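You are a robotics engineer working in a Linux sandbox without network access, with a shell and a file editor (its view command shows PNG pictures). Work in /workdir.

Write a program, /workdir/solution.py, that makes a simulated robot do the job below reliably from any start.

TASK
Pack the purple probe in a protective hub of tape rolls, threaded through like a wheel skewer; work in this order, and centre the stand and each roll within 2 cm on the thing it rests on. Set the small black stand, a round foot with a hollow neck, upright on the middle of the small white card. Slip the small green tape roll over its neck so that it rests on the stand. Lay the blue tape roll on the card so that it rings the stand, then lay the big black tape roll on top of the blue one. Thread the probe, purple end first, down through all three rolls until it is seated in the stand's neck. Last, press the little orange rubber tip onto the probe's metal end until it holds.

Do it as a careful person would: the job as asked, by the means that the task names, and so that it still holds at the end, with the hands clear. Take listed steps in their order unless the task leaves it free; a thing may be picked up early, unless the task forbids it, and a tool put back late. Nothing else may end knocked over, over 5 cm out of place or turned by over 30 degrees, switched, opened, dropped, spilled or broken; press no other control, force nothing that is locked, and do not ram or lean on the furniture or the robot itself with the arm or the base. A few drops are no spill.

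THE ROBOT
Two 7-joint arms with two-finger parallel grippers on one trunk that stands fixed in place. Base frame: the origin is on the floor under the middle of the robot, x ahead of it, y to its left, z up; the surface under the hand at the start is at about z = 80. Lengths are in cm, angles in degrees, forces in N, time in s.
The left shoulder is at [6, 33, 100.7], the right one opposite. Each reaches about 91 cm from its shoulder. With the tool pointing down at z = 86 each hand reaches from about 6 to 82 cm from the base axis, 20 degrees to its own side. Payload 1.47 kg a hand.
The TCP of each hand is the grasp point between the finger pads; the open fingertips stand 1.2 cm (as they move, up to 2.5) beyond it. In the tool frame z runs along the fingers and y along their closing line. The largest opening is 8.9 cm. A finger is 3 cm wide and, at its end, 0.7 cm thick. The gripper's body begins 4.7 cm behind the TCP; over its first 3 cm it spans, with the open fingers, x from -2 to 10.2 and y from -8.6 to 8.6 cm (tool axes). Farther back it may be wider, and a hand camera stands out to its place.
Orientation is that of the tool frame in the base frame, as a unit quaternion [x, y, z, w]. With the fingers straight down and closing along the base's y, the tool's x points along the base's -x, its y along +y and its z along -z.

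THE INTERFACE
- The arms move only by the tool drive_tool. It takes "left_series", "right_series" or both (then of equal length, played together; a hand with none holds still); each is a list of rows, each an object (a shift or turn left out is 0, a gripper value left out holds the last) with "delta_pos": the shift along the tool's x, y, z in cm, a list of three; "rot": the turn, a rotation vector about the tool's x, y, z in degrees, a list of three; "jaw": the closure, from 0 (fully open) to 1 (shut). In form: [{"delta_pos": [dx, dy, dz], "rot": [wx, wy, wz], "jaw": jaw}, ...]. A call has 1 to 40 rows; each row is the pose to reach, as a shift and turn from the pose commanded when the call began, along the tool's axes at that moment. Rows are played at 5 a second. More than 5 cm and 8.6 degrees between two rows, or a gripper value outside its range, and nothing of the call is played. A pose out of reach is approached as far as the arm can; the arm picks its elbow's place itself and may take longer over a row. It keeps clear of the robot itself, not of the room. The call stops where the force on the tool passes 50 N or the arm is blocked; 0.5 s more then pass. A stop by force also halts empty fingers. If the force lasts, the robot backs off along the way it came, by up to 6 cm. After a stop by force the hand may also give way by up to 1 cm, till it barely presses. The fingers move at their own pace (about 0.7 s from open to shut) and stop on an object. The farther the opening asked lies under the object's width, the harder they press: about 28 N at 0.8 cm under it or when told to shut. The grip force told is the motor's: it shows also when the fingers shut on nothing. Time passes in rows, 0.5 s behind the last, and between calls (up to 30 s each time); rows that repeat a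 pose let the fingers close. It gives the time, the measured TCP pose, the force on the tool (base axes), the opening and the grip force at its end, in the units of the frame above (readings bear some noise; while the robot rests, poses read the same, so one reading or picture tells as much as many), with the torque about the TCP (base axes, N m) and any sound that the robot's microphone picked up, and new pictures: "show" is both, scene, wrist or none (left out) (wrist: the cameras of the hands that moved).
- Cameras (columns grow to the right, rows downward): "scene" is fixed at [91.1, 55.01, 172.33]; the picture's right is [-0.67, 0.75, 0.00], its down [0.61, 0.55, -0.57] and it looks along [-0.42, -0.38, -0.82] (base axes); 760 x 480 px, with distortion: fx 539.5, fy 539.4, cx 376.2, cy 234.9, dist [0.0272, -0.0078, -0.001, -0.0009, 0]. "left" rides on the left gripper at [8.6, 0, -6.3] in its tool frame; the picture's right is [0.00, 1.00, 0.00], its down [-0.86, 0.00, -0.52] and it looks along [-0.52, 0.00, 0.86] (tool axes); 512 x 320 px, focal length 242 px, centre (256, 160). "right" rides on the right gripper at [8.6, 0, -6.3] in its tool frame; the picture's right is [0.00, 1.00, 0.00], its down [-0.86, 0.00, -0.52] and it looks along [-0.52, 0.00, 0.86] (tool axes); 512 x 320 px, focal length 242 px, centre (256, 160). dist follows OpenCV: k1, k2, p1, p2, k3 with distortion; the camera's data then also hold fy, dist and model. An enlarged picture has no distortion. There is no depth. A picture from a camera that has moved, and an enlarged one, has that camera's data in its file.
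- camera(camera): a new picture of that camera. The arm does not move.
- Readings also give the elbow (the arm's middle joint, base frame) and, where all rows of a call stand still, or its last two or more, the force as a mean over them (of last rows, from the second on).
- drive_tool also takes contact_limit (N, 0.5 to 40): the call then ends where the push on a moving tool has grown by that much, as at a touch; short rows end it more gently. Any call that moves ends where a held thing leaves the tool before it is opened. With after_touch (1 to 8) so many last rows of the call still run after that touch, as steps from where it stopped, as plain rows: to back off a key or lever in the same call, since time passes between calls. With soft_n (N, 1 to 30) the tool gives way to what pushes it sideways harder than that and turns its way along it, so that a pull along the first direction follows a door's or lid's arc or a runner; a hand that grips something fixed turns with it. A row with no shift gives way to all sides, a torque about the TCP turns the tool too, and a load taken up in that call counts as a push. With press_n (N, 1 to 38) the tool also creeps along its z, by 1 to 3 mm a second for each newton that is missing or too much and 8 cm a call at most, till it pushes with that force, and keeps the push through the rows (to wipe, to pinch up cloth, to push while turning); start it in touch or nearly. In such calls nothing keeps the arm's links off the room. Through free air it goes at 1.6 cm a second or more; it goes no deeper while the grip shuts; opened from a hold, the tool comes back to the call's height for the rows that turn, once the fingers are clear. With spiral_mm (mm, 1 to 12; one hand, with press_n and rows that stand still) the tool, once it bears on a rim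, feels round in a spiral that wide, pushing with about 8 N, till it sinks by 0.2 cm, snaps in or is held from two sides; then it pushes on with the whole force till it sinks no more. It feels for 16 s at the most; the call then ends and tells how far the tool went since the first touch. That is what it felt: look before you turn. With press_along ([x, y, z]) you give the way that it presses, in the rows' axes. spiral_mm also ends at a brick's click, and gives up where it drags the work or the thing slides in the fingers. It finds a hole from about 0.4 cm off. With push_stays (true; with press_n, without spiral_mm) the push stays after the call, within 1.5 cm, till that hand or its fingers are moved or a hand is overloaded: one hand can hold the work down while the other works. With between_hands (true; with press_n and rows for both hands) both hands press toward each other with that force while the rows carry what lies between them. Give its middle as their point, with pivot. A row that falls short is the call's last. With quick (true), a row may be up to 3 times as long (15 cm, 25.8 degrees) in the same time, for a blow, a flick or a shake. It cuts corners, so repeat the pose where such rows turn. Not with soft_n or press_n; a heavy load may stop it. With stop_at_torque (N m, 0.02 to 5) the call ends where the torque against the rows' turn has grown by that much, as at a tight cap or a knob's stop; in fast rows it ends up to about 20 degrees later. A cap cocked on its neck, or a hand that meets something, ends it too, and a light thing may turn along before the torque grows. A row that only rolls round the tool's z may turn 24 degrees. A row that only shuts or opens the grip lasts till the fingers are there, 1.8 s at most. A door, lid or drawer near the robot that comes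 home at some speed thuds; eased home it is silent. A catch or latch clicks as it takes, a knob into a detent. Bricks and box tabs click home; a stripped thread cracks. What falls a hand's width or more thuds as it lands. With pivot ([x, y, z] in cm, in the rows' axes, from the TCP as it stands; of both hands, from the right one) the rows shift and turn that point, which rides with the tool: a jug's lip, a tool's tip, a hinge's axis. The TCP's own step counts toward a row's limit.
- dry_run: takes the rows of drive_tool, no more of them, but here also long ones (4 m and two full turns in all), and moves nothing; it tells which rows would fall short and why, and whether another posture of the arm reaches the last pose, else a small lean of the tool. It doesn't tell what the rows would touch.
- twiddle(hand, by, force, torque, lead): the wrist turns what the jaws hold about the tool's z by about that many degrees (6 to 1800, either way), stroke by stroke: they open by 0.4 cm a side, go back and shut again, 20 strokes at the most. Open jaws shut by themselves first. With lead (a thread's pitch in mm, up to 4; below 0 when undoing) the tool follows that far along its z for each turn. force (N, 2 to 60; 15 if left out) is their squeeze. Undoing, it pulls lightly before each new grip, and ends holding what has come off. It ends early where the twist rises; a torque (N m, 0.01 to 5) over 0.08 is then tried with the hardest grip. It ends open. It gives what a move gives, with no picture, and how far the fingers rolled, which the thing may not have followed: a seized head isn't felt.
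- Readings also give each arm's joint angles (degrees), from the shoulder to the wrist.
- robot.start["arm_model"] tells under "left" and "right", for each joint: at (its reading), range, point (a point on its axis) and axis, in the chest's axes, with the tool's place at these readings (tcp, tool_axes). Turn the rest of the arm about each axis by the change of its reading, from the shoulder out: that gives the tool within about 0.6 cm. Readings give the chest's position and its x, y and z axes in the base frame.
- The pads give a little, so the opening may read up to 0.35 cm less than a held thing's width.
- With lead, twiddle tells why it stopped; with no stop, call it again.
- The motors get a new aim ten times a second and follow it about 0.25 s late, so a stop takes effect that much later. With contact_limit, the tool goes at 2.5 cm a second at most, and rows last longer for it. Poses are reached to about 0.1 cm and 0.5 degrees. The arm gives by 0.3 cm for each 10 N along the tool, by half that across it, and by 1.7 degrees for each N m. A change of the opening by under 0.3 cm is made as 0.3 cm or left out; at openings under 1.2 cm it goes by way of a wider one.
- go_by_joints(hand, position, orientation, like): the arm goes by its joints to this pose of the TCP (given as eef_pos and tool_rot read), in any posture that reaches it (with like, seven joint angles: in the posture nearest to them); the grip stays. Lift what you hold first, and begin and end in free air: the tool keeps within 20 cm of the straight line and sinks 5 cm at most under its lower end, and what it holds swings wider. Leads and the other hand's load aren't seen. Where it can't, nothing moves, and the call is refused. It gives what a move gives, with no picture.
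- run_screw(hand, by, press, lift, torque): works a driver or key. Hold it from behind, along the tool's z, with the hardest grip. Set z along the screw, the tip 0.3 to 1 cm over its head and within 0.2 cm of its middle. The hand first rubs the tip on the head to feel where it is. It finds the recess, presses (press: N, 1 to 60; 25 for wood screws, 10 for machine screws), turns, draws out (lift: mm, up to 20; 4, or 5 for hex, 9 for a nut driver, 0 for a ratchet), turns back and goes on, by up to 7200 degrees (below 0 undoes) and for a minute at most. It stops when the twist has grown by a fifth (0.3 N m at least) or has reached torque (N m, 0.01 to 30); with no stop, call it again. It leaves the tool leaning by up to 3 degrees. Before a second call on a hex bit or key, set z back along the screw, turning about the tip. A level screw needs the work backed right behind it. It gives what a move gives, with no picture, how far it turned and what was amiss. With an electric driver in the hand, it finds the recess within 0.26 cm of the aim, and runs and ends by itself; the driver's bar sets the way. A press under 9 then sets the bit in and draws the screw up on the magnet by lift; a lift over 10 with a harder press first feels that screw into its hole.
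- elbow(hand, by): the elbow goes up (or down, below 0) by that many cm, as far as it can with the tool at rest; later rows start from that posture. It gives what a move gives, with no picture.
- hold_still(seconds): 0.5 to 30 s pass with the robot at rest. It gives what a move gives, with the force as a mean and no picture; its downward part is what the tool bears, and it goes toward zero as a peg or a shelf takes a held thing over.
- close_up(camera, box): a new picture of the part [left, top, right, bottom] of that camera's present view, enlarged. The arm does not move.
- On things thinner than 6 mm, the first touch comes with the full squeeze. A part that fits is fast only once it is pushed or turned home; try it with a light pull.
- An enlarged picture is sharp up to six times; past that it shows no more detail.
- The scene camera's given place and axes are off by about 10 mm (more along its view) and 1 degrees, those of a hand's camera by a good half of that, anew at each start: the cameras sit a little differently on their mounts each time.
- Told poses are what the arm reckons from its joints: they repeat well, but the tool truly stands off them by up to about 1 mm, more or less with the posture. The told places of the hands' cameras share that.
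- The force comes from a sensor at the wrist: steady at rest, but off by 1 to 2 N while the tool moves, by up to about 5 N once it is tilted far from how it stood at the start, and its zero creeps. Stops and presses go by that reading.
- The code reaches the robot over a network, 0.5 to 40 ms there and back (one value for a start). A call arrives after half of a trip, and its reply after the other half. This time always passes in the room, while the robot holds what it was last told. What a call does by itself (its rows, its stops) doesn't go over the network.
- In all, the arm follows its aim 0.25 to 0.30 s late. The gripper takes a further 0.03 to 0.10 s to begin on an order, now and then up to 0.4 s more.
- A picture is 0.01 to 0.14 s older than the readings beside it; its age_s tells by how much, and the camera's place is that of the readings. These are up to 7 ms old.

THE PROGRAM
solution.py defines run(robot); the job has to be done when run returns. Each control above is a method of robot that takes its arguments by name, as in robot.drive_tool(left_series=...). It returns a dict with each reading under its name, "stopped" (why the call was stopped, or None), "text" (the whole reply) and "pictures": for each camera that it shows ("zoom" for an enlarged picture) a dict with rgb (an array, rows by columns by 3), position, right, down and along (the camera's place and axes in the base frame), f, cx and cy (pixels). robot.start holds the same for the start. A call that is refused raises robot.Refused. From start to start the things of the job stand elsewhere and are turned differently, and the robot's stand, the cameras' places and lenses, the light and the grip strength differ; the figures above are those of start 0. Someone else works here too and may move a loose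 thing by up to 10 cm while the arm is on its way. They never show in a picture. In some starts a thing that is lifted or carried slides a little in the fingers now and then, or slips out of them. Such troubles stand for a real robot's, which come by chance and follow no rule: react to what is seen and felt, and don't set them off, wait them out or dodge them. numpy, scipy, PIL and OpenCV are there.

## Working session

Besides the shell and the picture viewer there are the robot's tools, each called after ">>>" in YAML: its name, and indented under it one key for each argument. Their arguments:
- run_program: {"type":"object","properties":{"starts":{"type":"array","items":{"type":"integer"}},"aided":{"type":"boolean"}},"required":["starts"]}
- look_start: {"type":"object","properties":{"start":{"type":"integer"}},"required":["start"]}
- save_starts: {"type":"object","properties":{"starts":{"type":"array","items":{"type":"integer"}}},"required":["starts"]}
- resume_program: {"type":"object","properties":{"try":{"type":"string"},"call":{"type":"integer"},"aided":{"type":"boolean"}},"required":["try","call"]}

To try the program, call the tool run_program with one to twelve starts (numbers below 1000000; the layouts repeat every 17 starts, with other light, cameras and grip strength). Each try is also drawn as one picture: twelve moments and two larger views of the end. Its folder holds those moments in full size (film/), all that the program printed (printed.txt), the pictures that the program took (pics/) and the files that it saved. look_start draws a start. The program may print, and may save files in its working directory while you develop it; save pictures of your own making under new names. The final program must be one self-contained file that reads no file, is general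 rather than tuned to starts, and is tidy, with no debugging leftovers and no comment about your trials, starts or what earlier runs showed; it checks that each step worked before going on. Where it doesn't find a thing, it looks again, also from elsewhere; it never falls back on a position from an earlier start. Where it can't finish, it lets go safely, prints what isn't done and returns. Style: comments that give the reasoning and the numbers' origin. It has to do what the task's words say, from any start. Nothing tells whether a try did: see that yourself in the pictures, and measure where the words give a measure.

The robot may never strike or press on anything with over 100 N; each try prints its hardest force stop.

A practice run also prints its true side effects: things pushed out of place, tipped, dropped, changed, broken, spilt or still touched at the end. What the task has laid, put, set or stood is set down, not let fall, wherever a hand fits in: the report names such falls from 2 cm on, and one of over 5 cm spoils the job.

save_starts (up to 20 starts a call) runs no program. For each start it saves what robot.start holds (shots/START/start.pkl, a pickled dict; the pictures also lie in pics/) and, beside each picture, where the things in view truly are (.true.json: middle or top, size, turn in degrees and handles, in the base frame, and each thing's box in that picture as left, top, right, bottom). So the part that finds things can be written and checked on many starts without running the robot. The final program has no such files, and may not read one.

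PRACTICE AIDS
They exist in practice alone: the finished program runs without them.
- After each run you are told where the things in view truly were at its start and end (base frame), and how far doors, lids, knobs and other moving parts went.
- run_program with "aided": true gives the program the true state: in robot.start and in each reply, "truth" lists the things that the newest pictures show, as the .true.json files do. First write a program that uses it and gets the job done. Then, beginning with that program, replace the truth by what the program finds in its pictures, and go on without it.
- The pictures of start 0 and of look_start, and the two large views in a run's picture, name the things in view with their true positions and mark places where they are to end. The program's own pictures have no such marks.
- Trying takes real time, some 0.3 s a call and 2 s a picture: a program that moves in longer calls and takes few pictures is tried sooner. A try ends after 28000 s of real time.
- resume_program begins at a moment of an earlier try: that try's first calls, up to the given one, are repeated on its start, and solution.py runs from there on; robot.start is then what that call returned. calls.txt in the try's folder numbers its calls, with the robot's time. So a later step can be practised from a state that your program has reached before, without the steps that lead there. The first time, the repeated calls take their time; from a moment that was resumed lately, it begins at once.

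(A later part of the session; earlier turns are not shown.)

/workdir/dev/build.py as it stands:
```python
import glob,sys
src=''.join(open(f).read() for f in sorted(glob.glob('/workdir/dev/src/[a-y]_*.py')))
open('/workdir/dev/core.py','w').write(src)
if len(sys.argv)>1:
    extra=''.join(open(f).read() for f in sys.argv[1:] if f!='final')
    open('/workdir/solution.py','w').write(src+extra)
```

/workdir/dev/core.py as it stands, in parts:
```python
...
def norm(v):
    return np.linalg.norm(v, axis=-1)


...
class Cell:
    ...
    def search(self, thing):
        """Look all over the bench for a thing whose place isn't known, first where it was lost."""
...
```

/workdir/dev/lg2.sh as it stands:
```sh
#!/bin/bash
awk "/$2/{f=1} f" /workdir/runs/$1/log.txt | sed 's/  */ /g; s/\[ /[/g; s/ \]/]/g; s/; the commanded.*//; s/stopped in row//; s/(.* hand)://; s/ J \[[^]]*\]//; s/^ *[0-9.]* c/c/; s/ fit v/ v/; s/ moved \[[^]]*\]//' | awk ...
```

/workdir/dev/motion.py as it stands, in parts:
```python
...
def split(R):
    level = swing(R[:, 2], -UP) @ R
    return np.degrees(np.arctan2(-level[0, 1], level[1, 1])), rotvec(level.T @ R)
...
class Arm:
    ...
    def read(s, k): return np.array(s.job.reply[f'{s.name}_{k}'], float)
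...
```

```bash
cd /workdir; dev/lg2.sh 057_start204 "end is not to be made" 200 | grep -v "agree\| examine.* q " | head -120 | awk '/slipped/{n++} n<2 || k++<3' | cut -c1-140
```

```text
c293 < press_on RAISED Setback("the probe's end is not to be made out")
c293 > put_down left
c294 mv l 14 [46.05 -10.26 86.3] w 1.56 F [0.3 0.2 0.1] 
c295 mv l 23 contact=3.0 [46. -10.34 82.74] w 1.56 F [0.2 0.1 0.6]  17  TOUCH
c295 > release left
c296 mv l 2 [46.01 -10.33 82.75] w 3.16 F [0.1 0.4 0.4] 
c297 mv l 9 [46.06 -10.3 91.72] w 3.16 F [0.3 0. -0.2] 
c297 > search rubber tip
c298 mv l 8 [46. -10.37 106.06] w 3.16 F [0.3 0.2 0.] 
c299 mv l 0 [29.94 48.05 107.96] w 3.16 F [0.3 0.1 0.2] 
c300 mv r 18 [41.77 -10.34 108.16] w 4.0 F [0.2 0.4 0.4] 
c301 > examine rubber tip 
c302 mv r 3 [41.62 -10.86 106.13] w 4.0 F [0. 0.1 0.5] 
c305 mv r 13 [33.11 -13.13 102.89] w 4.0 F [0.3 0.8 0.6] 
c308 mv r 4 [33.09 -13.11 106.05] w 4.0 F [0.1 0.4 0.7] 
c309 mv r 0 [49.84 -18.16 106.03] w 4.0 F [0.3 0.1 0.6] 
c310 mv r 3 [49.7 -18.27 104.99] w 4.0 F [0.7 0. 0.1] 
c313 mv r 9 [52.89 -2.64 103.97] w 4.0 F [0.5 0.4 0.2] 
c316 mv r 12 [36.22 -2.45 102.91] w 4.0 F [0.4 0.5 0.7] 
c318 -> True
c318 > search probe
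c319 mv r 4 [36.24 -2.4 106.03] w 4.0 F [0.1 0.6 0.3] 
c320 mv r 0 [29.95 -48.02 108.01] w 4.0 F [0.6 0. -0.3] 
c321 mv l 21 [51.31 7.74 108.12] w 3.16 F [0.1 -0.3 0.] 
c322 > examine probe 
c323 mv l 3 [51.36 7.85 106.09] w 3.16 F [0.5 -0.2 0.4] 
c326 mv l 9 [41.53 10.98 101.81] w 3.16 F [0.5 -0.5 0.2] 
c329 mv l 4 [41.5 11.07 106.] w 3.16 F [0.2 -0.3 0.2] 
c330 mv l 0 [46.69 -4.58 106.05] w 3.16 F [1. 0.2 0.4] 
c331 mv l 4 [46.72 -4.58 101.19] w 3.16 F [0.7 -0.9 0.2] 
c334 mv l 14 [63.25 4.09 104.86] w 3.16 F [0.2 -0.1 -0.2] 
c337 mv l 10 [57.53 20.56 102.87] w 3.16 F [0. 0.1 0.8] 
c339 -> True
c339 > pick rubber tip 
c339 > plan_grasp rubber tip 
c339 grasp right [45.85 -10.68 82.82] -112.49999999999999 [0. 0. 0.] 1.45 3.5 cpu 3.0
c340 mv l 4 [55.97 20.55 105.97] w 3.16 F [-0.1 0. 0.7] 
c341 mv l 0 [29.96 48.01 107.98] w 3.16 F [0.3 0. -0.2] 
c342 mv r 20 [45.85 -10.71 91.12] w 4.0 F [0.7 -0.2 -0.1] 
c343 mv r 2 [45.85 -10.72 91.12] w 3.52 F [0.9 0. 0.] 
c344 v103 confirm rubber tip q 1.00 [45.87 -10.59 81.1] tilt 0.0 
c344 v103 confirm rubber tip q 1.00 [45.89 -10.55 81.19] tilt 0.6 
c345 mv r 6 contact=5 [45.87 -10.64 85.44] w 3.52 F [0.4 -0.1 0.1] 
c346 v104 confirm rubber tip q 1.00 [45.88 -10.59 81.1] tilt 0.0 
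c346 v104 confirm rubber tip q 1.00 [45.87 -10.62 81.06] tilt 1.1 
c346 > grab right rubber tip 
c347 mv r 13 contact=5 [45.91 -10.62 82.86] w 3.52 F [0.9 -0.1 0.] 
c348 mv r 2 [45.9 -10.61 82.85] w 1.56 F [0.7 0.2 0.2] 
c349 mv r 5 [45.92 -10.58 83.83] w 1.56 F [0.6 -0.3 -0.2] 
c349 -> True
c349 > press_on right 
c349 > plan_yaw right 
c349 -> 255
c350 mv r 16 [48.68 -5.54 92.32] w 0.0 F [0.7 0. 0.2]  7  the held thing left the tool
c351 mv r 2 [48.67 -5.53 92.33] w 3.48 F [0.5 -0.1 0.] 
c351 < press_on RAISED Setback('the rubber tip slipped out of the fingers')
c351 > search rubber tip
c352 mv r 13 [44.47 -5.59 108.1] w 3.48 F [0.4 0.6 0.3] 
c353 > examine rubber tip 
c354 mv r 5 [40.59 -8.45 106.27] w 3.48 F [0.4 0.4 0.1] 
c357 mv r 10 [31.04 -12.68 101.9] w 3.48 F [0.2 0.4 0.6] 
c360 mv r 10 [47.91 -16.92 104.68] w 3.48 F [0.4 0.2 -0.1] 
c363 mv r 10 [51.45 0.38 104.07] w 3.48 F [0.7 0.5 0.2] 
c366 mv r 12 [34.73 -0.35 102.94] w 3.48 F [0.4 0.7 0.3] 
c368 -> True
c368 > pick rubber tip 
c368 > plan_grasp rubber tip 
c368 grasp left [43.15 -9.37 82.58] -147.00308808393856 [-0. 65. -0.] 1.45 3.5 cpu 0.3
c369 mv r 4 [34.69 -0.34 105.94] w 3.48 F [0.3 0.3 0.5] 
c370 mv r 0 [29.96 -48. 107.95] w 3.48 F [0.8 -0.1 0.] 
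c371 mv l 0 [36.74 -13.55 105.98] w 3.16 F [0.4 -0.3 -0.4] 
c372 mv l 11 [36.78 -13.43 96.4] w 3.16 F [0.8 -0.6 -0.1] 
c373 mv l 9 [36.79 -13.46 96.44] w 3.16 F [0.9 -0.5 -0.1] 
c373 > plan_grasp rubber tip 
c373 grasp left [44.91 -8.23 83.07] 32.996911916061435 [0. -25. -0.] 0.8 3.5 cpu 0.3
c374 mv l 31 [41.99 -10.21 90.73] w 3.16 F [0.3 -0.3 -0.2] 
c375 mv l 2 [41.99 -10.21 90.73] w 3.48 F [0.2 -0.3 0.1] 
c376 v116 confirm rubber tip q 1.00 [44.86 -7.96 80.82] tilt 90.0 
c376 v116 confirm rubber tip q 1.00 [44.76 -8.03 80.93] tilt 89.2 
c377 mv l 7 contact=5 [44.19 -8.3 85.14] w 3.48 F [0.4 -0.4 0.2] 
c378 v117 confirm rubber tip q 1.00 [44.83 -8.01 80.83] tilt 90.0 
c378 v117 confirm rubber tip q 1.00 [44.85 -8. 80.81] tilt 91.0 
c378 > grab left rubber tip 
c379 mv l 12 contact=5 [45.01 -7.89 83.] w 3.48 F [0.1 0.2 0.] 
c380 mv l 2 [45.01 -7.9 82.99] w 1.56 F [0. 0.1 0.2] 
c381 mv l 5 [45.01 -7.94 84.07] w 1.56 F [0.4 0.2 -0.2] 
c381 -> True
c381 > press_on left 
c381 > plan_yaw left 
c381 -> 60
c382 mv l 27 [46.68 -5.51 100.13] w 0.0 F [-0.2 -0.1 0.1]  12  the held thing left the tool
c383 mv l 2 [46.69 -5.5 100.13] w 3.48 F [0.5 0.1 0.3] 
c383 < press_on RAISED Setback('the rubber tip slipped out of the fingers')
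c383 > search rubber tip
c384 mv l 5 [46.65 -5.45 106.02] w 3.48 F [0.3 -0.1 -0.1] 
```

```bash
cd /workdir; python3 - <<'E'
import glob,re,numpy as np,collections
C=collections.Counter(); n=0
for f in sorted(glob.glob('runs/*/printed.txt')):
    run=f.split('/')[1]
    if int(run[:3])<24 or int(run[:3]) in (54,56,57): continue
    t=open(f).read(); n+=1
    for m in set(re.findall(r'the (.*?) slipped out',t)): C[m]+=1
print(n,C)
for f in sorted(glob.glob('runs/*/log.txt')):
    L=open(f).read().split('\n')
    for i,l in enumerate(L):
        if "rubber tip slipped" in l:
            k=max(j for j in range(i) if 'left the tool' in L[j] or j==0)
            P=lambda s: np.array(re.search(r'\[([^\]]*)\]',s).group(1).split(),float)
            try: p=P(L[k])
            except Exception: continue
            nxt=[x for x in L[i:i+400] if 'examine rubber tip q' in x or 'confirm rubber tip q' in x]
            q=P(nxt[0]) if nxt else None
            print(f.split('/')[1],p,None if q is None else (q,round(float(np.linalg.norm((q-p)[:2])),1)))
E
```

```text
152 Counter({'blue roll': 14, 'probe': 9, 'stand': 9, 'rubber tip': 8, 'black roll': 4, 'green roll': 3, '{thing.name}': 1})
014_start2 [52.06  4.7  96.53] (array([52.51, 12.83, 81.1 ]), 8.1)
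018_start12 [60.11  1.56 92.08] (array([61.23, -0.13, 80.85]), 2.0)
021_start11 [54.6   5.2  94.72] (array([59.3 , -1.8 , 80.73]), 8.4)
022_start29 [57.98  3.74 93.27] (array([51.46,  1.9 , 80.86]), 6.8)
030_start8 [65.92 14.67 94.23] (array([57.24, 10.5 , 80.89]), 9.6)
031_start117 [51.16 -3.02 86.44] (array([45.09,  1.7 , 80.89]), 7.7)
033_start114 [62.46 -1.16 91.22] (array([61.02, -5.91, 80.79]), 5.0)
033_start117 [51.22  0.15 91.18] (array([53.84,  1.88, 80.9 ]), 3.1)
051_start183 [44.6  13.76 86.53] (array([41.35,  9.01, 88.17]), 5.8)
051_start183 [44.6  13.76 86.53] (array([41.35,  9.01, 88.17]), 5.8)
053_start189 [60.82 -0.59 91.04] (array([68.13, -5.71, 80.66]), 8.9)
053_start190 [57.93 -6.95 90.17] (array([55.61, -5.52, 80.74]), 2.7)
057_start204 [48.68 -5.54 92.32] (array([44.72, -8.36, 80.73]), 4.9)
057_start204 [ 46.68  -5.51 100.13] None
```

```bash
cd /workdir/dev; python3 build.py hook.py
```

```text
(no output)
```

>>> run_program:
  starts: [205,206,207,208,209,210,211,212,213,214,215,216]

```text
start 205: the program ran to its end; ended at 310 s after 162 calls; force stops 0; side effects: none; picture: runs/058_start205/film.png
truly, at the start (base frame, cm): probe stand middle [57.3, 3.0, 82.7], turned -107.0 degrees; test log card middle [47.8, -10.4, 80.0], turned 159.0 degrees; insulating tape middle [38.9, 8.6, 80.9], turned -64.0 degrees; masking tape middle [51.0, 20.3, 81.2], turned 100.0 degrees; duct tape middle [49.0, -53.9, 82.4], turned -165.0 degrees; touch probe middle [40.6, -20.0, 80.8], turned -90.0 degrees; probe stand well top [57.3, 3.0, 80.8], turned -107.0 degrees; rubber tip middle [58.0, -12.0, 81.1], turned -90.0 degrees; meter switch middle [66.3, -26.7, 85.7], turned to 60.0 degrees (shut 0.0, open 60.0); log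 button middle [63.7, -33.5, 85.2], slid to -0.0 (shut 0.0, open 0.4); tare button middle [67.5, -31.3, 85.2], slid to -0.0 (shut 0.0, open 0.4); clear button middle [67.5, -35.7, 85.2], slid to -0.0 (shut 0.0, open 0.4); unit dial middle [66.3, -40.3, 85.7], turned to -40.0 degrees (shut -40.0, open 40.0); plus jog button middle [64.2, 27.3, 85.6], slid to -0.0 (shut 0.0, open 0.4); stop knob middle [69.3, 24.9, 87.9], slid to 0.0 (shut 0.0, open 0.8); minus jog button middle [64.2, 31.3, 85.6], slid to -0.0 (shut 0.0, open 0.4)
truly, at the end (base frame, cm): probe stand middle [47.8, -10.4, 82.8], turned -113.0 degrees; test log card middle [47.8, -10.4, 80.0], turned 159.0 degrees; insulating tape middle [48.0, -10.4, 82.3], turned -66.0 degrees; masking tape middle [47.6, -10.5, 81.3], turned 101.0 degrees; duct tape middle [47.7, -10.4, 85.0], turned -161.0 degrees; touch probe middle [47.8, -10.2, 87.3], turned -28.0 degrees; probe stand well top [47.8, -10.4, 80.9], turned -113.0 degrees; go button middle [64.2, 43.7, 85.6], slid to -0.0 (shut 0.0, open 0.4); home button middle [64.2, 39.7, 85.6], slid to -0.0 (shut 0.0, open 0.4); sweep button middle [64.2, 35.7, 85.6], slid to -0.0 (shut 0.0, open 0.4); 20 g test weight middle [64.0, -51.3, 81.9], turned -90.0 degrees; 50 g test weight middle [64.0, -54.1, 82.2], turned -90.0 degrees; log button middle [63.7, -33.5, 85.2], slid to -0.0 (shut 0.0, open 0.4); unit dial middle [66.3, -40.3, 85.7], turned to -40.0 degrees (shut -40.0, open 40.0); 100 g test weight middle [64.0, -57.5, 82.6], turned -90.0 degrees; rubber tip middle [47.8, -10.2, 93.8], turned -91.0 degrees
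truly, parts that move: meter switch turns from 0 (shut) to 60 (open) degrees: 60 at the start, 60 to 60 on the way, 60 at the end; log button slides from 0 (shut) to 4 (open) mm: -0 at the start, -0 to -0 on the way, -0 at the end; tare button slides from 0 (shut) to 4 (open) mm: -0 at the start, -0 to -0 on the way, -0 at the end; clear button slides from 0 (shut) to 4 (open) mm: -0 at the start, -0 to -0 on the way, -0 at the end; unit dial turns from -40 (shut) to 40 (open) degrees: -40 at the start, -40 to -40 on the way, -40 at the end; plus jog button slides from 0 (shut) to 4 (open) mm: -0 at the start, -0 to -0 on the way, -0 at the end; stop knob slides from 0 (shut) to 8 (open) mm: 0 at the start, 0 to 0 on the way, 0 at the end; minus jog button slides from 0 (shut) to 4 (open) mm: -0 at the start, -0 to -0 on the way, -0 at the end
set the stand on the card: done
slip the green roll over its neck: done
lay the blue roll round the stand: done
lay the black roll on the blue one: done
seat the probe in the neck: done
press the rubber tip onto the probe: done
All steps are done.

start 206: the program ran to its end; ended at 341 s after 175 calls; force stops 0; side effects: none; picture: runs/058_start206/film.png
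truly, at the start (base frame, cm): probe stand middle [72.5, 26.4, 82.8], turned 88.0 degrees; test log card middle [44.8, 9.5, 80.0], turned -179.0 degrees; insulating tape middle [62.5, 11.2, 80.9], turned -23.0 degrees; masking tape middle [49.4, 27.8, 81.2], turned 111.0 degrees; duct tape middle [45.7, -44.0, 82.4], turned -84.0 degrees; touch probe middle [45.6, -10.0, 80.8], turned -90.0 degrees; probe stand well top [72.6, 26.4, 80.9], turned 88.0 degrees; rubber tip middle [63.0, -2.0, 81.1], turned -90.0 degrees; meter switch middle [71.3, -16.7, 85.7], turned to 60.0 degrees (shut 0.0, open 60.0); log button middle [68.7, -23.5, 85.2], slid to -0.0 (shut 0.0, open 0.4); plus jog button middle [69.2, 37.3, 85.6], slid to -0.0 (shut 0.0, open 0.4); tare button middle [72.5, -21.3, 85.2], slid to -0.0 (shut 0.0, open 0.4); minus jog button middle [69.2, 41.3, 85.6], slid to -0.0 (shut 0.0, open 0.4); stop knob middle [74.3, 34.9, 87.9], slid to 0.0 (shut 0.0, open 0.8); clear button middle [72.5, -25.7, 85.2], slid to -0.0 (shut 0.0, open 0.4); unit dial middle [71.3, -30.3, 85.7], turned to -40.0 degrees (shut -40.0, open 40.0)
truly, at the end (base frame, cm): probe stand middle [45.2, 9.3, 82.8], turned 66.0 degrees; test log card middle [44.8, 9.5, 80.0], turned -179.0 degrees; insulating tape middle [45.5, 9.2, 82.3], turned -26.0 degrees; masking tape middle [44.9, 9.5, 81.3], turned 107.0 degrees; duct tape middle [44.9, 9.5, 85.0], turned -79.0 degrees; touch probe middle [45.1, 9.3, 87.3], turned -135.0 degrees; rubber tip middle [45.1, 9.3, 93.8], turned -95.0 degrees
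truly, parts that move: meter switch turns from 0 (shut) to 60 (open) degrees: 60 at the start, 60 to 60 on the way, 60 at the end; log button slides from 0 (shut) to 4 (open) mm: -0 at the start, -0 to -0 on the way, -0 at the end; plus jog button slides from 0 (shut) to 4 (open) mm: -0 at the start, -0 to -0 on the way, -0 at the end; tare button slides from 0 (shut) to 4 (open) mm: -0 at the start, -0 to -0 on the way, -0 at the end; minus jog button slides from 0 (shut) to 4 (open) mm: -0 at the start, -0 to -0 on the way, -0 at the end; stop knob slides from 0 (shut) to 8 (open) mm: 0 at the start, 0 to 0 on the way, 0 at the end; clear button slides from 0 (shut) to 4 (open) mm: -0 at the start, -0 to -0 on the way, -0 at the end; unit dial turns from -40 (shut) to 40 (open) degrees: -40 at the start, -40 to -40 on the way, -40 at the end
set the stand on the card: done
slip the green roll over its neck: done
lay the blue roll round the stand: done
lay the black roll on the blue one: done
seat the probe in the neck: done
press the rubber tip onto the probe: done
All steps are done.

start 207: the program ran to its end; ended at 386 s after 193 calls; force stops 0; side effects: none; picture: runs/058_start207/film.png
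truly, at the start (base frame, cm): probe stand middle [61.9, 7.3, 82.7], turned 26.0 degrees; test log card middle [39.9, -3.5, 80.0], turned 28.0 degrees; insulating tape middle [38.7, 9.3, 80.9], turned 133.0 degrees; masking tape middle [54.2, 35.9, 81.2], turned 4.0 degrees; duct tape middle [43.7, -39.3, 82.4], turned -167.0 degrees; touch probe middle [40.6, -15.0, 80.8], turned -90.0 degrees; probe stand well top [61.9, 7.3, 80.8], turned 26.0 degrees; meter switch middle [66.3, -21.7, 85.7], turned to 60.0 degrees (shut 0.0, open 60.0); rubber tip middle [58.0, -7.0, 81.1], turned -90.0 degrees; log button middle [63.7, -28.5, 85.2], slid to -0.0 (shut 0.0, open 0.4); plus jog button middle [64.2, 32.3, 85.6], slid to -0.0 (shut 0.0, open 0.4); tare button middle [67.5, -26.3, 85.2], slid to -0.0 (shut 0.0, open 0.4); minus jog button middle [64.2, 36.3, 85.6], slid to -0.0 (shut 0.0, open 0.4); clear button middle [67.5, -30.7, 85.2], slid to -0.0 (shut 0.0, open 0.4); stop knob middle [69.3, 29.9, 87.9], slid to 0.0 (shut 0.0, open 0.8); unit dial middle [66.3, -35.3, 85.7], turned to -40.0 degrees (shut -40.0, open 40.0)
truly, at the end (base frame, cm): probe stand middle [40.0, -3.5, 82.8], turned 17.0 degrees; test log card middle [39.9, -3.5, 80.0], turned 28.0 degrees; insulating tape middle [40.2, -3.4, 82.3], turned 133.0 degrees; masking tape middle [39.8, -3.7, 81.3], turned 5.0 degrees; duct tape middle [40.4, -3.0, 85.0], turned -165.0 degrees; touch probe middle [40.1, -3.6, 87.3], turned -47.0 degrees; go button middle [64.2, 48.7, 85.6], slid to -0.0 (shut 0.0, open 0.4); home button middle [64.2, 44.7, 85.6], slid to -0.0 (shut 0.0, open 0.4); sweep button middle [64.2, 40.7, 85.6], slid to -0.0 (shut 0.0, open 0.4); minus jog button middle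 [64.2, 36.3, 85.6], slid to -0.0 (shut 0.0, open 0.4); 100 g test weight middle [64.0, -52.5, 82.6], turned -90.0 degrees; 50 g test weight middle [64.0, -49.1, 82.2], turned -90.0 degrees; 20 g test weight middle [64.0, -46.3, 81.9], turned -90.0 degrees; 200 g test weight middle [64.0, -56.5, 83.1], turned -90.0 degrees; weight block middle [64.0, -51.9, 80.8], turned -90.0 degrees; plus jog button middle [64.2, 32.3, 85.6], slid to -0.0 (shut 0.0, open 0.4)
truly, parts that move: meter switch turns from 0 (shut) to 60 (open) degrees: 60 at the start, 60 to 60 on the way, 60 at the end; log button slides from 0 (shut) to 4 (open) mm: -0 at the start, -0 to -0 on the way, -0 at the end; plus jog button slides from 0 (shut) to 4 (open) mm: -0 at the start, -0 to -0 on the way, -0 at the end; tare button slides from 0 (shut) to 4 (open) mm: -0 at the start, -0 to -0 on the way, -0 at the end; minus jog button slides from 0 (shut) to 4 (open) mm: -0 at the start, -0 to -0 on the way, -0 at the end; clear button slides from 0 (shut) to 4 (open) mm: -0 at the start, -0 to -0 on the way, -0 at the end; stop knob slides from 0 (shut) to 8 (open) mm: 0 at the start, 0 to 0 on the way, 0 at the end; unit dial turns from -40 (shut) to 40 (open) degrees: -40 at the start, -40 to -40 on the way, -40 at the end
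the stand slipped out of the fingers; trying again
set the stand on the card: done
slip the green roll over its neck: done
lay the blue roll round the stand: done
lay the black roll on the blue one: done
seat the probe in the neck: done
press the rubber tip onto the probe: done
All steps are done.

start 208: the program ran to its end; ended at 337 s after 172 calls; force stops 0; side effects: none; picture: runs/058_start208/film.png
truly, at the start (base frame, cm): probe stand middle [63.0, 12.7, 82.7], turned -65.0 degrees; test log card middle [46.6, 4.4, 80.0], turned 108.0 degrees; insulating tape middle [55.6, 28.4, 80.9], turned -40.0 degrees; masking tape middle [49.6, 43.9, 81.2], turned -132.0 degrees; duct tape middle [48.5, -19.3, 82.4], turned -82.0 degrees; touch probe middle [40.6, -10.0, 80.8], turned -90.0 degrees; probe stand well top [63.0, 12.7, 80.8], turned -65.0 degrees; rubber tip middle [58.0, -2.0, 81.1], turned -90.0 degrees; meter switch middle [66.3, -16.7, 85.7], turned to 60.0 degrees (shut 0.0, open 60.0); log button middle [63.7, -23.5, 85.2], slid to -0.0 (shut 0.0, open 0.4); tare button middle [67.5, -21.3, 85.2], slid to -0.0 (shut 0.0, open 0.4); plus jog button middle [64.2, 37.3, 85.6], slid to -0.0 (shut 0.0, open 0.4); clear button middle [67.5, -25.7, 85.2], slid to -0.0 (shut 0.0, open 0.4); minus jog button middle [64.2, 41.3, 85.6], slid to -0.0 (shut 0.0, open 0.4); stop knob middle [69.3, 34.9, 87.9], slid to 0.0 (shut 0.0, open 0.8); unit dial middle [66.3, -30.3, 85.7], turned to -40.0 degrees (shut -40.0, open 40.0)
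truly, at the end (base frame, cm): probe stand middle [46.7, 4.4, 82.8], turned -67.0 degrees; test log card middle [46.6, 4.4, 80.0], turned 108.0 degrees; insulating tape middle [46.9, 4.4, 82.3], turned -47.0 degrees; masking tape middle [46.4, 4.5, 81.3], turned -131.0 degrees; duct tape middle [46.7, 4.5, 85.0], turned -80.0 degrees; touch probe middle [46.8, 4.3, 87.3], turned -46.0 degrees; home button middle [64.2, 49.7, 85.6], slid to -0.0 (shut 0.0, open 0.4); sweep button middle [64.2, 45.7, 85.6], slid to -0.0 (shut 0.0, open 0.4); go button middle [64.2, 53.7, 85.6], slid to -0.0 (shut 0.0, open 0.4); minus jog button middle [64.2, 41.3, 85.6], slid to -0.0 (shut 0.0, open 0.4); plus jog button middle [64.2, 37.3, 85.6], slid to -0.0 (shut 0.0, open 0.4); 200 g test weight middle [64.0, -51.5, 83.1], turned -90.0 degrees; 100 g test weight middle [64.0, -47.5, 82.6], turned -90.0 degrees; 50 g test weight middle [64.0, -44.1, 82.2], turned -90.0 degrees; 20 g test weight middle [64.0, -41.3, 81.9], turned -90.0 degrees; weight block middle [64.0, -46.9, 80.8], turned -90.0 degrees
truly, parts that move: meter switch turns from 0 (shut) to 60 (open) degrees: 60 at the start, 60 to 60 on the way, 60 at the end; log button slides from 0 (shut) to 4 (open) mm: -0 at the start, -0 to -0 on the way, -0 at the end; tare button slides from 0 (shut) to 4 (open) mm: -0 at the start, -0 to -0 on the way, -0 at the end; plus jog button slides from 0 (shut) to 4 (open) mm: -0 at the start, -0 to -0 on the way, -0 at the end; clear button slides from 0 (shut) to 4 (open) mm: -0 at the start, -0 to -0 on the way, -0 at the end; minus jog button slides from 0 (shut) to 4 (open) mm: -0 at the start, -0 to -0 on the way, -0 at the end; stop knob slides from 0 (shut) to 8 (open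) mm: 0 at the start, 0 to 0 on the way, 0 at the end; unit dial turns from -40 (shut) to 40 (open) degrees: -40 at the start, -40 to -40 on the way, -40 at the end
set the stand on the card: done
slip the green roll over its neck: done
lay the blue roll round the stand: done
lay the black roll on the blue one: done
seat the probe in the neck: done
press the rubber tip onto the probe: done
All steps are done.

start 209: the program ran to its end; ended at 333 s after 167 calls; force stops 0; side effects: none; picture: runs/058_start209/film.png
truly, at the start (base frame, cm): probe stand middle [69.5, -1.4, 82.7], turned 80.0 degrees; test log card middle [51.6, 3.2, 80.0], turned -73.0 degrees; insulating tape middle [62.0, 26.2, 80.9], turned 18.0 degrees; masking tape middle [47.5, 18.0, 81.2], turned -102.0 degrees; duct tape middle [47.7, -31.5, 82.4], turned -128.0 degrees; touch probe middle [45.6, -20.0, 80.8], turned -90.0 degrees; probe stand well top [69.5, -1.4, 80.8], turned 80.0 degrees; rubber tip middle [63.0, -12.0, 81.1], turned -90.0 degrees
truly, at the end (base frame, cm): probe stand middle [51.6, 3.2, 82.8], turned 82.0 degrees; test log card middle [51.6, 3.2, 80.0], turned -73.0 degrees; insulating tape middle [51.8, 3.1, 82.3], turned 34.0 degrees; masking tape middle [51.5, 3.3, 81.3], turned -101.0 degrees; duct tape middle [51.7, 3.5, 85.0], turned -125.0 degrees; touch probe middle [51.6, 3.1, 87.3], turned -29.0 degrees; probe stand well top [51.6, 3.2, 80.9], turned 82.0 degrees
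truly, parts that move: plus jog button slides from 0 (shut) to 4 (open) mm: -0 at the start, -0 to -0 on the way, -0 at the end; stop knob slides from 0 (shut) to 8 (open) mm: 0 at the start, 0 to 0 on the way, 0 at the end; minus jog button slides from 0 (shut) to 4 (open) mm: -0 at the start, -0 to -0 on the way, -0 at the end; sweep button slides from 0 (shut) to 4 (open) mm: -0 at the start, -0 to -0 on the way, -0 at the end; home button slides from 0 (shut) to 4 (open) mm: -0 at the start, -0 to -0 on the way, -0 at the end; angle dial turns from -120 (shut) to 120 (open) degrees: 120 at the start, 120 to 120 on the way, 120 at the end; speed dial turns from -40 (shut) to 40 (open) degrees: 40 at the start, 40 to 40 on the way, 40 at the end; go button slides from 0 (shut) to 4 (open) mm: -0 at the start, -0 to -0 on the way, -0 at the end
set the stand on the card: done
slip the green roll over its neck: done
lay the blue roll round the stand: done
lay the black roll on the blue one: done
seat the probe in the neck: done
press the rubber tip onto the probe: done
All steps are done.

start 210: the program ran to its end; ended at 498 s after 239 calls; force stops 0; side effects: probe on the floor; picture: runs/058_start210/film.png
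truly, at the start (base frame, cm): probe stand middle [66.1, 2.2, 82.7], turned 19.0 degrees; test log card middle [44.3, -7.4, 80.0], turned -172.0 degrees; insulating tape middle [48.5, 12.3, 80.9], turned 50.0 degrees; masking tape middle [50.6, 27.4, 81.2], turned 67.0 degrees; duct tape middle [38.9, -46.9, 82.4], turned 93.0 degrees; touch probe middle [40.6, -15.0, 80.8], turned -90.0 degrees; probe stand well top [66.1, 2.2, 80.8], turned 19.0 degrees; rubber tip middle [58.0, -7.0, 81.1], turned -90.0 degrees; meter switch middle [66.3, -21.7, 85.7], turned to 60.0 degrees (shut 0.0, open 60.0); log button middle [63.7, -28.5, 85.2], slid to -0.0 (shut 0.0, open 0.4); tare button middle [67.5, -26.3, 85.2], slid to -0.0 (shut 0.0, open 0.4); clear button middle [67.5, -30.7, 85.2], slid to -0.0 (shut 0.0, open 0.4); unit dial middle [66.3, -35.3, 85.7], turned to -40.0 degrees (shut -40.0, open 40.0); plus jog button middle [64.2, 32.3, 85.6], slid to -0.0 (shut 0.0, open 0.4); 20 g test weight middle [64.0, -46.3, 81.9], turned -90.0 degrees; stop knob middle [69.3, 29.9, 87.9], slid to 0.0 (shut 0.0, open 0.8)
truly, at the end (base frame, cm): probe stand middle [43.0, -7.2, 82.8], turned 5.0 degrees; test log card middle [43.0, -7.1, 80.0], turned -173.0 degrees; masking tape middle [42.8, -7.5, 81.3], turned 66.0 degrees; duct tape middle [42.8, -7.4, 85.0], turned 97.0 degrees; touch probe middle [83.9, -1.1, 0.8], turned 117.0 degrees; go button middle [64.2, 48.7, 85.6], slid to -0.0 (shut 0.0, open 0.4); home button middle [64.2, 44.7, 85.6], slid to -0.0 (shut 0.0, open 0.4); sweep button middle [64.2, 40.7, 85.6], slid to -0.0 (shut 0.0, open 0.4); minus jog button middle [64.2, 36.3, 85.6], slid to -0.0 (shut 0.0, open 0.4); 100 g test weight middle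 [64.0, -52.5, 82.6], turned -90.0 degrees; 50 g test weight middle [64.0, -49.1, 82.2], turned -90.0 degrees; 20 g test weight middle [64.0, -46.3, 81.9], turned -90.0 degrees; 200 g test weight middle [64.0, -56.5, 83.1], turned -90.0 degrees; weight block middle [64.0, -51.9, 80.8], turned -90.0 degrees; plus jog button middle [64.2, 32.3, 85.6], slid to -0.0 (shut 0.0, open 0.4); unit dial middle [66.3, -35.3, 85.7], turned to -40.0 degrees (shut -40.0, open 40.0)
truly, parts that move: meter switch turns from 0 (shut) to 60 (open) degrees: 60 at the start, 60 to 60 on the way, 60 at the end; log button slides from 0 (shut) to 4 (open) mm: -0 at the start, -0 to -0 on the way, -0 at the end; tare button slides from 0 (shut) to 4 (open) mm: -0 at the start, -0 to -0 on the way, -0 at the end; clear button slides from 0 (shut) to 4 (open) mm: -0 at the start, -0 to -0 on the way, -0 at the end; unit dial turns from -40 (shut) to 40 (open) degrees: -40 at the start, -40 to -40 on the way, -40 at the end; plus jog button slides from 0 (shut) to 4 (open) mm: -0 at the start, -0 to -0 on the way, -0 at the end; stop knob slides from 0 (shut) to 8 (open) mm: 0 at the start, 0 to 0 on the way, 0 at the end; go button slides from 0 (shut) to 4 (open) mm: -0 at the start, -0 to -0 on the way, -0 at the end
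the stand slipped out of the fingers; trying again
set the stand on the card: done
the green roll slipped out of the fingers; trying again
slip the green roll over its neck: done
lay the blue roll round the stand: done
lay the black roll on the blue one: done
the probe slipped out of the fingers; trying again
Stopped: the probe is nowhere to be seen.
Not done: seat the probe in the neck; press the rubber tip onto the probe.

start 211: the program ran to its end; ended at 311 s after 160 calls; force stops 0; side effects: none; picture: runs/058_start211/film.png
truly, at the start (base frame, cm): probe stand middle [62.0, 6.7, 82.7], turned 70.0 degrees; test log card middle [41.4, -2.7, 80.0], turned -73.0 degrees; insulating tape middle [46.2, 16.0, 80.9], turned -137.0 degrees; masking tape middle [44.0, 35.7, 81.2], turned 147.0 degrees; duct tape middle [50.1, -46.1, 82.4], turned -144.0 degrees; touch probe middle [40.6, -20.0, 80.8], turned -90.0 degrees; probe stand well top [62.0, 6.7, 80.8], turned 70.0 degrees; plus jog button middle [64.2, 27.3, 85.6], slid to -0.0 (shut 0.0, open 0.4); minus jog button middle [64.2, 31.3, 85.6], slid to -0.0 (shut 0.0, open 0.4); rubber tip middle [58.0, -12.0, 81.1], turned -90.0 degrees; sweep button middle [64.2, 35.7, 85.6], slid to -0.0 (shut 0.0, open 0.4); stop knob middle [69.3, 24.9, 87.9], slid to 0.0 (shut 0.0, open 0.8); home button middle [64.2, 39.7, 85.6], slid to -0.0 (shut 0.0, open 0.4); speed dial middle [68.9, 37.3, 86.1], turned to 40.0 degrees (shut -40.0, open 40.0); go button middle [64.2, 43.7, 85.6], slid to -0.0 (shut 0.0, open 0.4); meter switch middle [66.3, -26.7, 85.7], turned to 60.0 degrees (shut 0.0, open 60.0)
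truly, at the end (base frame, cm): probe stand middle [41.7, -2.9, 82.8], turned 77.0 degrees; test log card middle [41.4, -2.7, 80.0], turned -73.0 degrees; insulating tape middle [42.1, -3.0, 82.3], turned -135.0 degrees; masking tape middle [41.4, -2.6, 81.3], turned 144.0 degrees; duct tape middle [42.2, -2.6, 85.0], turned -139.0 degrees; touch probe middle [41.8, -3.0, 87.3], turned -60.0 degrees; go button middle [64.2, 43.7, 85.6], slid to -0.0 (shut 0.0, open 0.4); home button middle [64.2, 39.7, 85.6], slid to -0.0 (shut 0.0, open 0.4); sweep button middle [64.2, 35.7, 85.6], slid to -0.0 (shut 0.0, open 0.4); 20 g test weight middle [64.0, -51.3, 81.9], turned -90.0 degrees; 50 g test weight middle [64.0, -54.1, 82.2], turned -90.0 degrees; log button middle [63.7, -33.5, 85.2], slid to -0.0 (shut 0.0, open 0.4); unit dial middle [66.3, -40.3, 85.7], turned to -40.0 degrees (shut -40.0, open 40.0); 100 g test weight middle [64.0, -57.5, 82.6], turned -90.0 degrees; minus jog button middle [64.2, 31.3, 85.6], slid to -0.0 (shut 0.0, open 0.4); 200 g test weight middle [64.0, -61.5, 83.1], turned -90.0 degrees
truly, parts that move: plus jog button slides from 0 (shut) to 4 (open) mm: -0 at the start, -0 to -0 on the way, -0 at the end; minus jog button slides from 0 (shut) to 4 (open) mm: -0 at the start, -0 to -0 on the way, -0 at the end; sweep button slides from 0 (shut) to 4 (open) mm: -0 at the start, -0 to -0 on the way, -0 at the end; stop knob slides from 0 (shut) to 8 (open) mm: 0 at the start, 0 to 0 on the way, 0 at the end; home button slides from 0 (shut) to 4 (open) mm: -0 at the start, -0 to -0 on the way, -0 at the end; speed dial turns from -40 (shut) to 40 (open) degrees: 40 at the start, 40 to 40 on the way, 40 at the end; go button slides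 from 0 (shut) to 4 (open) mm: -0 at the start, -0 to -0 on the way, -0 at the end; meter switch turns from 0 (shut) to 60 (open) degrees: 60 at the start, 60 to 60 on the way, 60 at the end
set the stand on the card: done
slip the green roll over its neck: done
lay the blue roll round the stand: done
lay the black roll on the blue one: done
seat the probe in the neck: done
press the rubber tip onto the probe: done
All steps are done.

start 212: the program ran to its end; ended at 336 s after 169 calls; force stops 0; side effects: none; picture: runs/058_start212/film.png
truly, at the start (base frame, cm): probe stand middle [75.1, -7.0, 82.7], turned 80.0 degrees; test log card middle [56.0, 23.0, 80.0], turned 97.0 degrees; insulating tape middle [56.2, 12.5, 80.9], turned -169.0 degrees; masking tape middle [51.2, 43.7, 81.2], turned 15.0 degrees; duct tape middle [53.8, -44.5, 82.4], turned -139.0 degrees; touch probe middle [50.6, -10.0, 80.8], turned -90.0 degrees; probe stand well top [75.1, -7.0, 80.8], turned 80.0 degrees; 500 g test weight middle [73.5, -60.0, 83.1], turned -90.0 degrees; 200 g test weight middle [74.0, -51.5, 83.1], turned -90.0 degrees; 100 g test weight middle [74.0, -47.5, 82.6], turned -90.0 degrees
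truly, at the end (base frame, cm): probe stand middle [56.2, 22.9, 82.8], turned 118.0 degrees; test log card middle [56.1, 23.0, 80.0], turned 97.0 degrees; insulating tape middle [56.4, 22.8, 82.3], turned -170.0 degrees; masking tape middle [55.9, 23.0, 81.3], turned 13.0 degrees; duct tape middle [56.3, 22.2, 85.0], turned -68.0 degrees; touch probe middle [56.3, 22.8, 87.3], turned -164.0 degrees; probe stand well top [56.2, 22.9, 80.9], turned 118.0 degrees; rubber tip middle [56.3, 22.8, 93.8], turned -86.0 degrees
truly, parts that move: plus jog button slides from 0 (shut) to 4 (open) mm: -0 at the start, -0 to -0 on the way, -0 at the end; stop knob slides from 0 (shut) to 8 (open) mm: 0 at the start, 0 to 0 on the way, 0 at the end; minus jog button slides from 0 (shut) to 4 (open) mm: -0 at the start, -0 to -0 on the way, -0 at the end; sweep button slides from 0 (shut) to 4 (open) mm: -0 at the start, -0 to -0 on the way, -0 at the end; angle dial turns from -120 (shut) to 120 (open) degrees: 120 at the start, 120 to 120 on the way, 120 at the end; home button slides from 0 (shut) to 4 (open) mm: -0 at the start, -0 to -0 on the way, -0 at the end; speed dial turns from -40 (shut) to 40 (open) degrees: 40 at the start, 40 to 40 on the way, 40 at the end; turntable turns from 0 (shut) to 90 (open) degrees: 90 at the start, 90 to 90 on the way, 90 at the end
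set the stand on the card: done
slip the green roll over its neck: done
lay the blue roll round the stand: done
lay the black roll on the blue one: done
seat the probe in the neck: done
press the rubber tip onto the probe: done
All steps are done.

start 213: the program ran to its end; ended at 403 s after 200 calls; force stops 0; side effects: none; picture: runs/058_start213/film.png
truly, at the start (base frame, cm): probe stand middle [66.8, 2.8, 82.7], turned -78.0 degrees; test log card middle [44.8, 9.9, 80.0], turned 121.0 degrees; insulating tape middle [53.6, 37.5, 80.9], turned -33.0 degrees; masking tape middle [38.4, 48.5, 81.2], turned 101.0 degrees; duct tape middle [50.0, -43.6, 82.4], turned 119.0 degrees; touch probe middle [40.6, -15.0, 80.8], turned -90.0 degrees; probe stand well top [66.8, 2.8, 80.8], turned -78.0 degrees; 200 g test weight middle [64.0, -56.5, 83.1], turned -90.0 degrees; 100 g test weight middle [64.0, -52.5, 82.6], turned -90.0 degrees; 50 g test weight middle [64.0, -49.1, 82.2], turned -90.0 degrees; 500 g test weight middle [63.5, -65.0, 83.1], turned -90.0 degrees; weight block middle [64.0, -51.9, 80.8], turned -90.0 degrees; 20 g test weight middle [64.0, -46.3, 81.9], turned -90.0 degrees; plus jog button middle [64.2, 32.3, 85.6], slid to -0.0 (shut 0.0, open 0.4); minus jog button middle [64.2, 36.3, 85.6], slid to -0.0 (shut 0.0, open 0.4); stop knob middle [69.3, 29.9, 87.9], slid to 0.0 (shut 0.0, open 0.8)
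truly, at the end (base frame, cm): probe stand middle [44.6, 9.9, 82.8], turned -76.0 degrees; test log card middle [44.8, 9.9, 80.0], turned 121.0 degrees; insulating tape middle [44.3, 9.9, 82.3], turned -79.0 degrees; masking tape middle [45.0, 9.9, 81.3], turned 98.0 degrees; duct tape middle [44.9, 10.2, 85.0], turned 115.0 degrees; touch probe middle [44.6, 9.8, 87.3], turned -40.0 degrees; probe stand well top [44.6, 9.9, 80.9], turned -76.0 degrees; go button middle [64.2, 48.7, 85.6], slid to -0.0 (shut 0.0, open 0.4); home button middle [64.2, 44.7, 85.6], slid to -0.0 (shut 0.0, open 0.4); sweep button middle [64.2, 40.7, 85.6], slid to -0.0 (shut 0.0, open 0.4); minus jog button middle [64.2, 36.3, 85.6], slid to -0.0 (shut 0.0, open 0.4); 100 g test weight middle [64.0, -52.5, 82.6], turned -90.0 degrees; 50 g test weight middle [64.0, -49.1, 82.2], turned -90.0 degrees; 20 g test weight middle [64.0, -46.3, 81.9], turned -90.0 degrees; 200 g test weight middle [64.0, -56.5, 83.1], turned -90.0 degrees; rubber tip middle [44.6, 9.8, 93.8], turned -86.0 degrees
truly, parts that move: plus jog button slides from 0 (shut) to 4 (open) mm: -0 at the start, -0 to -0 on the way, -0 at the end; minus jog button slides from 0 (shut) to 4 (open) mm: -0 at the start, -0 to -0 on the way, -0 at the end; stop knob slides from 0 (shut) to 8 (open) mm: 0 at the start, 0 to 0 on the way, 0 at the end; sweep button slides from 0 (shut) to 4 (open) mm: -0 at the start, -0 to -0 on the way, -0 at the end; turntable turns from 0 (shut) to 90 (open) degrees: 90 at the start, 90 to 90 on the way, 90 at the end; angle dial turns from -120 (shut) to 120 (open) degrees: 120 at the start, 120 to 120 on the way, 120 at the end; force plate slides from 0 (shut) to 0 (open) mm: -0 at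 the start, -0 to -0 on the way, -0 at the end; meter switch turns from 0 (shut) to 60 (open) degrees: 60 at the start, 60 to 60 on the way, 60 at the end
set the stand on the card: done
slip the green roll over its neck: done
lay the blue roll round the stand: done
lay the black roll on the blue one: done
seat the probe in the neck: done
press the rubber tip onto the probe: done
All steps are done.

start 214: the program ran to its end; ended at 374 s after 189 calls; force stops 0; side effects: none; picture: runs/058_start214/film.png
truly, at the start (base frame, cm): probe stand middle [69.1, -4.1, 82.7], turned -85.0 degrees; test log card middle [50.0, 6.7, 80.0], turned 163.0 degrees; insulating tape middle [61.0, 24.1, 80.9], turned 174.0 degrees; masking tape middle [60.4, 39.8, 81.2], turned -41.0 degrees; duct tape middle [45.3, -28.6, 82.4], turned 91.0 degrees; touch probe middle [45.6, -10.0, 80.8], turned -90.0 degrees; probe stand well top [69.1, -4.1, 80.8], turned -85.0 degrees; plus jog button middle [69.2, 37.3, 85.6], slid to -0.0 (shut 0.0, open 0.4); minus jog button middle [69.2, 41.3, 85.6], slid to -0.0 (shut 0.0, open 0.4); stop knob middle [74.3, 34.9, 87.9], slid to 0.0 (shut 0.0, open 0.8); 500 g test weight middle [68.5, -60.0, 83.1], turned -90.0 degrees; 200 g test weight middle [69.0, -51.5, 83.1], turned -90.0 degrees; sweep button middle [69.2, 45.7, 85.6], slid to -0.0 (shut 0.0, open 0.4); 100 g test weight middle [69.0, -47.5, 82.6], turned -90.0 degrees; 50 g test weight middle [69.0, -44.1, 82.2], turned -90.0 degrees; weight block middle [69.0, -46.9, 80.8], turned -90.0 degrees
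truly, at the end (base frame, cm): probe stand middle [50.1, 6.7, 82.8], turned -82.0 degrees; test log card middle [50.0, 6.7, 80.0], turned 163.0 degrees; insulating tape middle [50.3, 6.7, 82.3], turned 168.0 degrees; masking tape middle [49.8, 6.7, 81.3], turned -36.0 degrees; duct tape middle [50.1, 6.4, 85.0], turned 91.0 degrees; touch probe middle [50.3, 6.8, 87.3], turned -151.0 degrees
truly, parts that move: plus jog button slides from 0 (shut) to 4 (open) mm: -0 at the start, -0 to -0 on the way, -0 at the end; minus jog button slides from 0 (shut) to 4 (open) mm: -0 at the start, -0 to -0 on the way, -0 at the end; stop knob slides from 0 (shut) to 8 (open) mm: 0 at the start, 0 to 0 on the way, 0 at the end; sweep button slides from 0 (shut) to 4 (open) mm: -0 at the start, -0 to -0 on the way, -0 at the end; turntable turns from 0 (shut) to 90 (open) degrees: 90 at the start, 90 to 90 on the way, 90 at the end; force plate slides from 0 (shut) to 0 (open) mm: -0 at the start, -0 to -0 on the way, -0 at the end; angle dial turns from -120 (shut) to 120 (open) degrees: 120 at the start, 120 to 120 on the way, 120 at the end; meter switch turns from 0 (shut) to 60 (open) degrees: 60 at the start, 60 to 60 on the way, 60 at the end
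set the stand on the card: done
slip the green roll over its neck: done
lay the blue roll round the stand: done
lay the black roll on the blue one: done
seat the probe in the neck: done
press the rubber tip onto the probe: done
All steps are done.

start 215: the program ran to its end; ended at 329 s after 168 calls; force stops 0; side effects: none; picture: runs/058_start215/film.png
truly, at the start (base frame, cm): probe stand middle [65.4, 11.2, 82.7], turned 25.0 degrees; test log card middle [49.3, 12.9, 80.0], turned 113.0 degrees; insulating tape middle [51.7, 27.4, 80.9], turned 19.0 degrees; masking tape middle [54.6, 41.7, 81.2], turned -151.0 degrees; duct tape middle [43.0, -26.0, 82.4], turned -174.0 degrees; touch probe middle [45.6, -15.0, 80.8], turned -90.0 degrees; probe stand well top [65.4, 11.2, 80.8], turned 25.0 degrees; rubber tip middle [63.0, -7.0, 81.1], turned -90.0 degrees; minus jog button middle [69.2, 36.3, 85.6], slid to -0.0 (shut 0.0, open 0.4); sweep button middle [69.2, 40.7, 85.6], slid to -0.0 (shut 0.0, open 0.4); plus jog button middle [69.2, 32.3, 85.6], slid to -0.0 (shut 0.0, open 0.4); home button middle [69.2, 44.7, 85.6], slid to -0.0 (shut 0.0, open 0.4); go button middle [69.2, 48.7, 85.6], slid to -0.0 (shut 0.0, open 0.4); stop knob middle [74.3, 29.9, 87.9], slid to 0.0 (shut 0.0, open 0.8); speed dial middle [73.9, 42.3, 86.1], turned to 40.0 degrees (shut -40.0, open 40.0); meter switch middle [71.3, -21.7, 85.7], turned to 60.0 degrees (shut 0.0, open 60.0)
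truly, at the end (base frame, cm): probe stand middle [49.4, 12.9, 82.8], turned 23.0 degrees; test log card middle [49.3, 12.9, 80.0], turned 113.0 degrees; insulating tape middle [49.7, 13.0, 82.3], turned 20.0 degrees; masking tape middle [49.2, 12.8, 81.3], turned -151.0 degrees; duct tape middle [49.4, 13.0, 85.0], turned -173.0 degrees; touch probe middle [49.5, 12.7, 87.3], turned -43.0 degrees; probe stand well top [49.4, 12.9, 80.9], turned 23.0 degrees; rubber tip middle [49.5, 12.7, 93.8], turned -84.0 degrees
truly, parts that move: minus jog button slides from 0 (shut) to 4 (open) mm: -0 at the start, -0 to -0 on the way, -0 at the end; sweep button slides from 0 (shut) to 4 (open) mm: -0 at the start, -0 to -0 on the way, -0 at the end; plus jog button slides from 0 (shut) to 4 (open) mm: -0 at the start, -0 to -0 on the way, -0 at the end; home button slides from 0 (shut) to 4 (open) mm: -0 at the start, -0 to -0 on the way, -0 at the end; go button slides from 0 (shut) to 4 (open) mm: -0 at the start, -0 to -0 on the way, -0 at the end; stop knob slides from 0 (shut) to 8 (open) mm: 0 at the start, 0 to 0 on the way, 0 at the end; speed dial turns from -40 (shut) to 40 (open) degrees: 40 at the start, 40 to 40 on the way, 40 at the end; meter switch turns from 0 (shut) to 60 (open) degrees: 60 at the start, 60 to 60 on the way, 60 at the end
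set the stand on the card: done
slip the green roll over its neck: done
lay the blue roll round the stand: done
lay the black roll on the blue one: done
seat the probe in the neck: done
press the rubber tip onto the probe: done
All steps are done.

start 216: the program ran to its end; ended at 333 s after 165 calls; force stops 0; side effects: none; picture: runs/058_start216/film.png
truly, at the start (base frame, cm): probe stand middle [67.3, 3.0, 82.7], turned -66.0 degrees; test log card middle [49.8, 12.8, 80.0], turned -133.0 degrees; insulating tape middle [65.0, 15.6, 80.9], turned -104.0 degrees; masking tape middle [53.7, 50.0, 81.2], turned 68.0 degrees; duct tape middle [54.4, -41.6, 82.4], turned -105.0 degrees; touch probe middle [50.6, -15.0, 80.8], turned -90.0 degrees; probe stand well top [67.3, 3.0, 80.8], turned -66.0 degrees; rubber tip middle [68.0, -7.0, 81.1], turned -90.0 degrees; plus jog button middle [74.2, 32.3, 85.6], slid to -0.0 (shut 0.0, open 0.4); minus jog button middle [74.2, 36.3, 85.6], slid to -0.0 (shut 0.0, open 0.4); sweep button middle [74.2, 40.7, 85.6], slid to -0.0 (shut 0.0, open 0.4); stop knob middle [79.3, 29.9, 87.9], slid to 0.0 (shut 0.0, open 0.8); home button middle [74.2, 44.7, 85.6], slid to -0.0 (shut 0.0, open 0.4)
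truly, at the end (base frame, cm): probe stand middle [49.9, 12.9, 82.8], turned -60.0 degrees; test log card middle [49.8, 12.8, 80.0], turned -133.0 degrees; insulating tape middle [50.2, 13.0, 82.3], turned -103.0 degrees; masking tape middle [49.7, 12.8, 81.3], turned 68.0 degrees; duct tape middle [50.1, 13.3, 85.0], turned -102.0 degrees; touch probe middle [49.8, 12.8, 87.3], turned -28.0 degrees; probe stand well top [49.9, 12.9, 80.9], turned -60.0 degrees; rubber tip middle [49.8, 12.8, 93.8], turned -87.0 degrees
truly, parts that move: plus jog button slides from 0 (shut) to 4 (open) mm: -0 at the start, -0 to -0 on the way, -0 at the end; minus jog button slides from 0 (shut) to 4 (open) mm: -0 at the start, -0 to -0 on the way, -0 at the end; sweep button slides from 0 (shut) to 4 (open) mm: -0 at the start, -0 to -0 on the way, -0 at the end; stop knob slides from 0 (shut) to 8 (open) mm: 0 at the start, 0 to 0 on the way, 0 at the end; home button slides from 0 (shut) to 4 (open) mm: -0 at the start, -0 to -0 on the way, -0 at the end; angle dial turns from -120 (shut) to 120 (open) degrees: 120 at the start, 120 to 120 on the way, 120 at the end; speed dial turns from -40 (shut) to 40 (open) degrees: 40 at the start, 40 to 40 on the way, 40 at the end; go button slides from 0 (shut) to 4 (open) mm: -0 at the start, -0 to -0 on the way, -0 at the end
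set the stand on the card: done
slip the green roll over its neck: done
lay the blue roll round the stand: done
lay the black roll on the blue one: done
seat the probe in the neck: done
press the rubber tip onto the probe: done
All steps are done.
```

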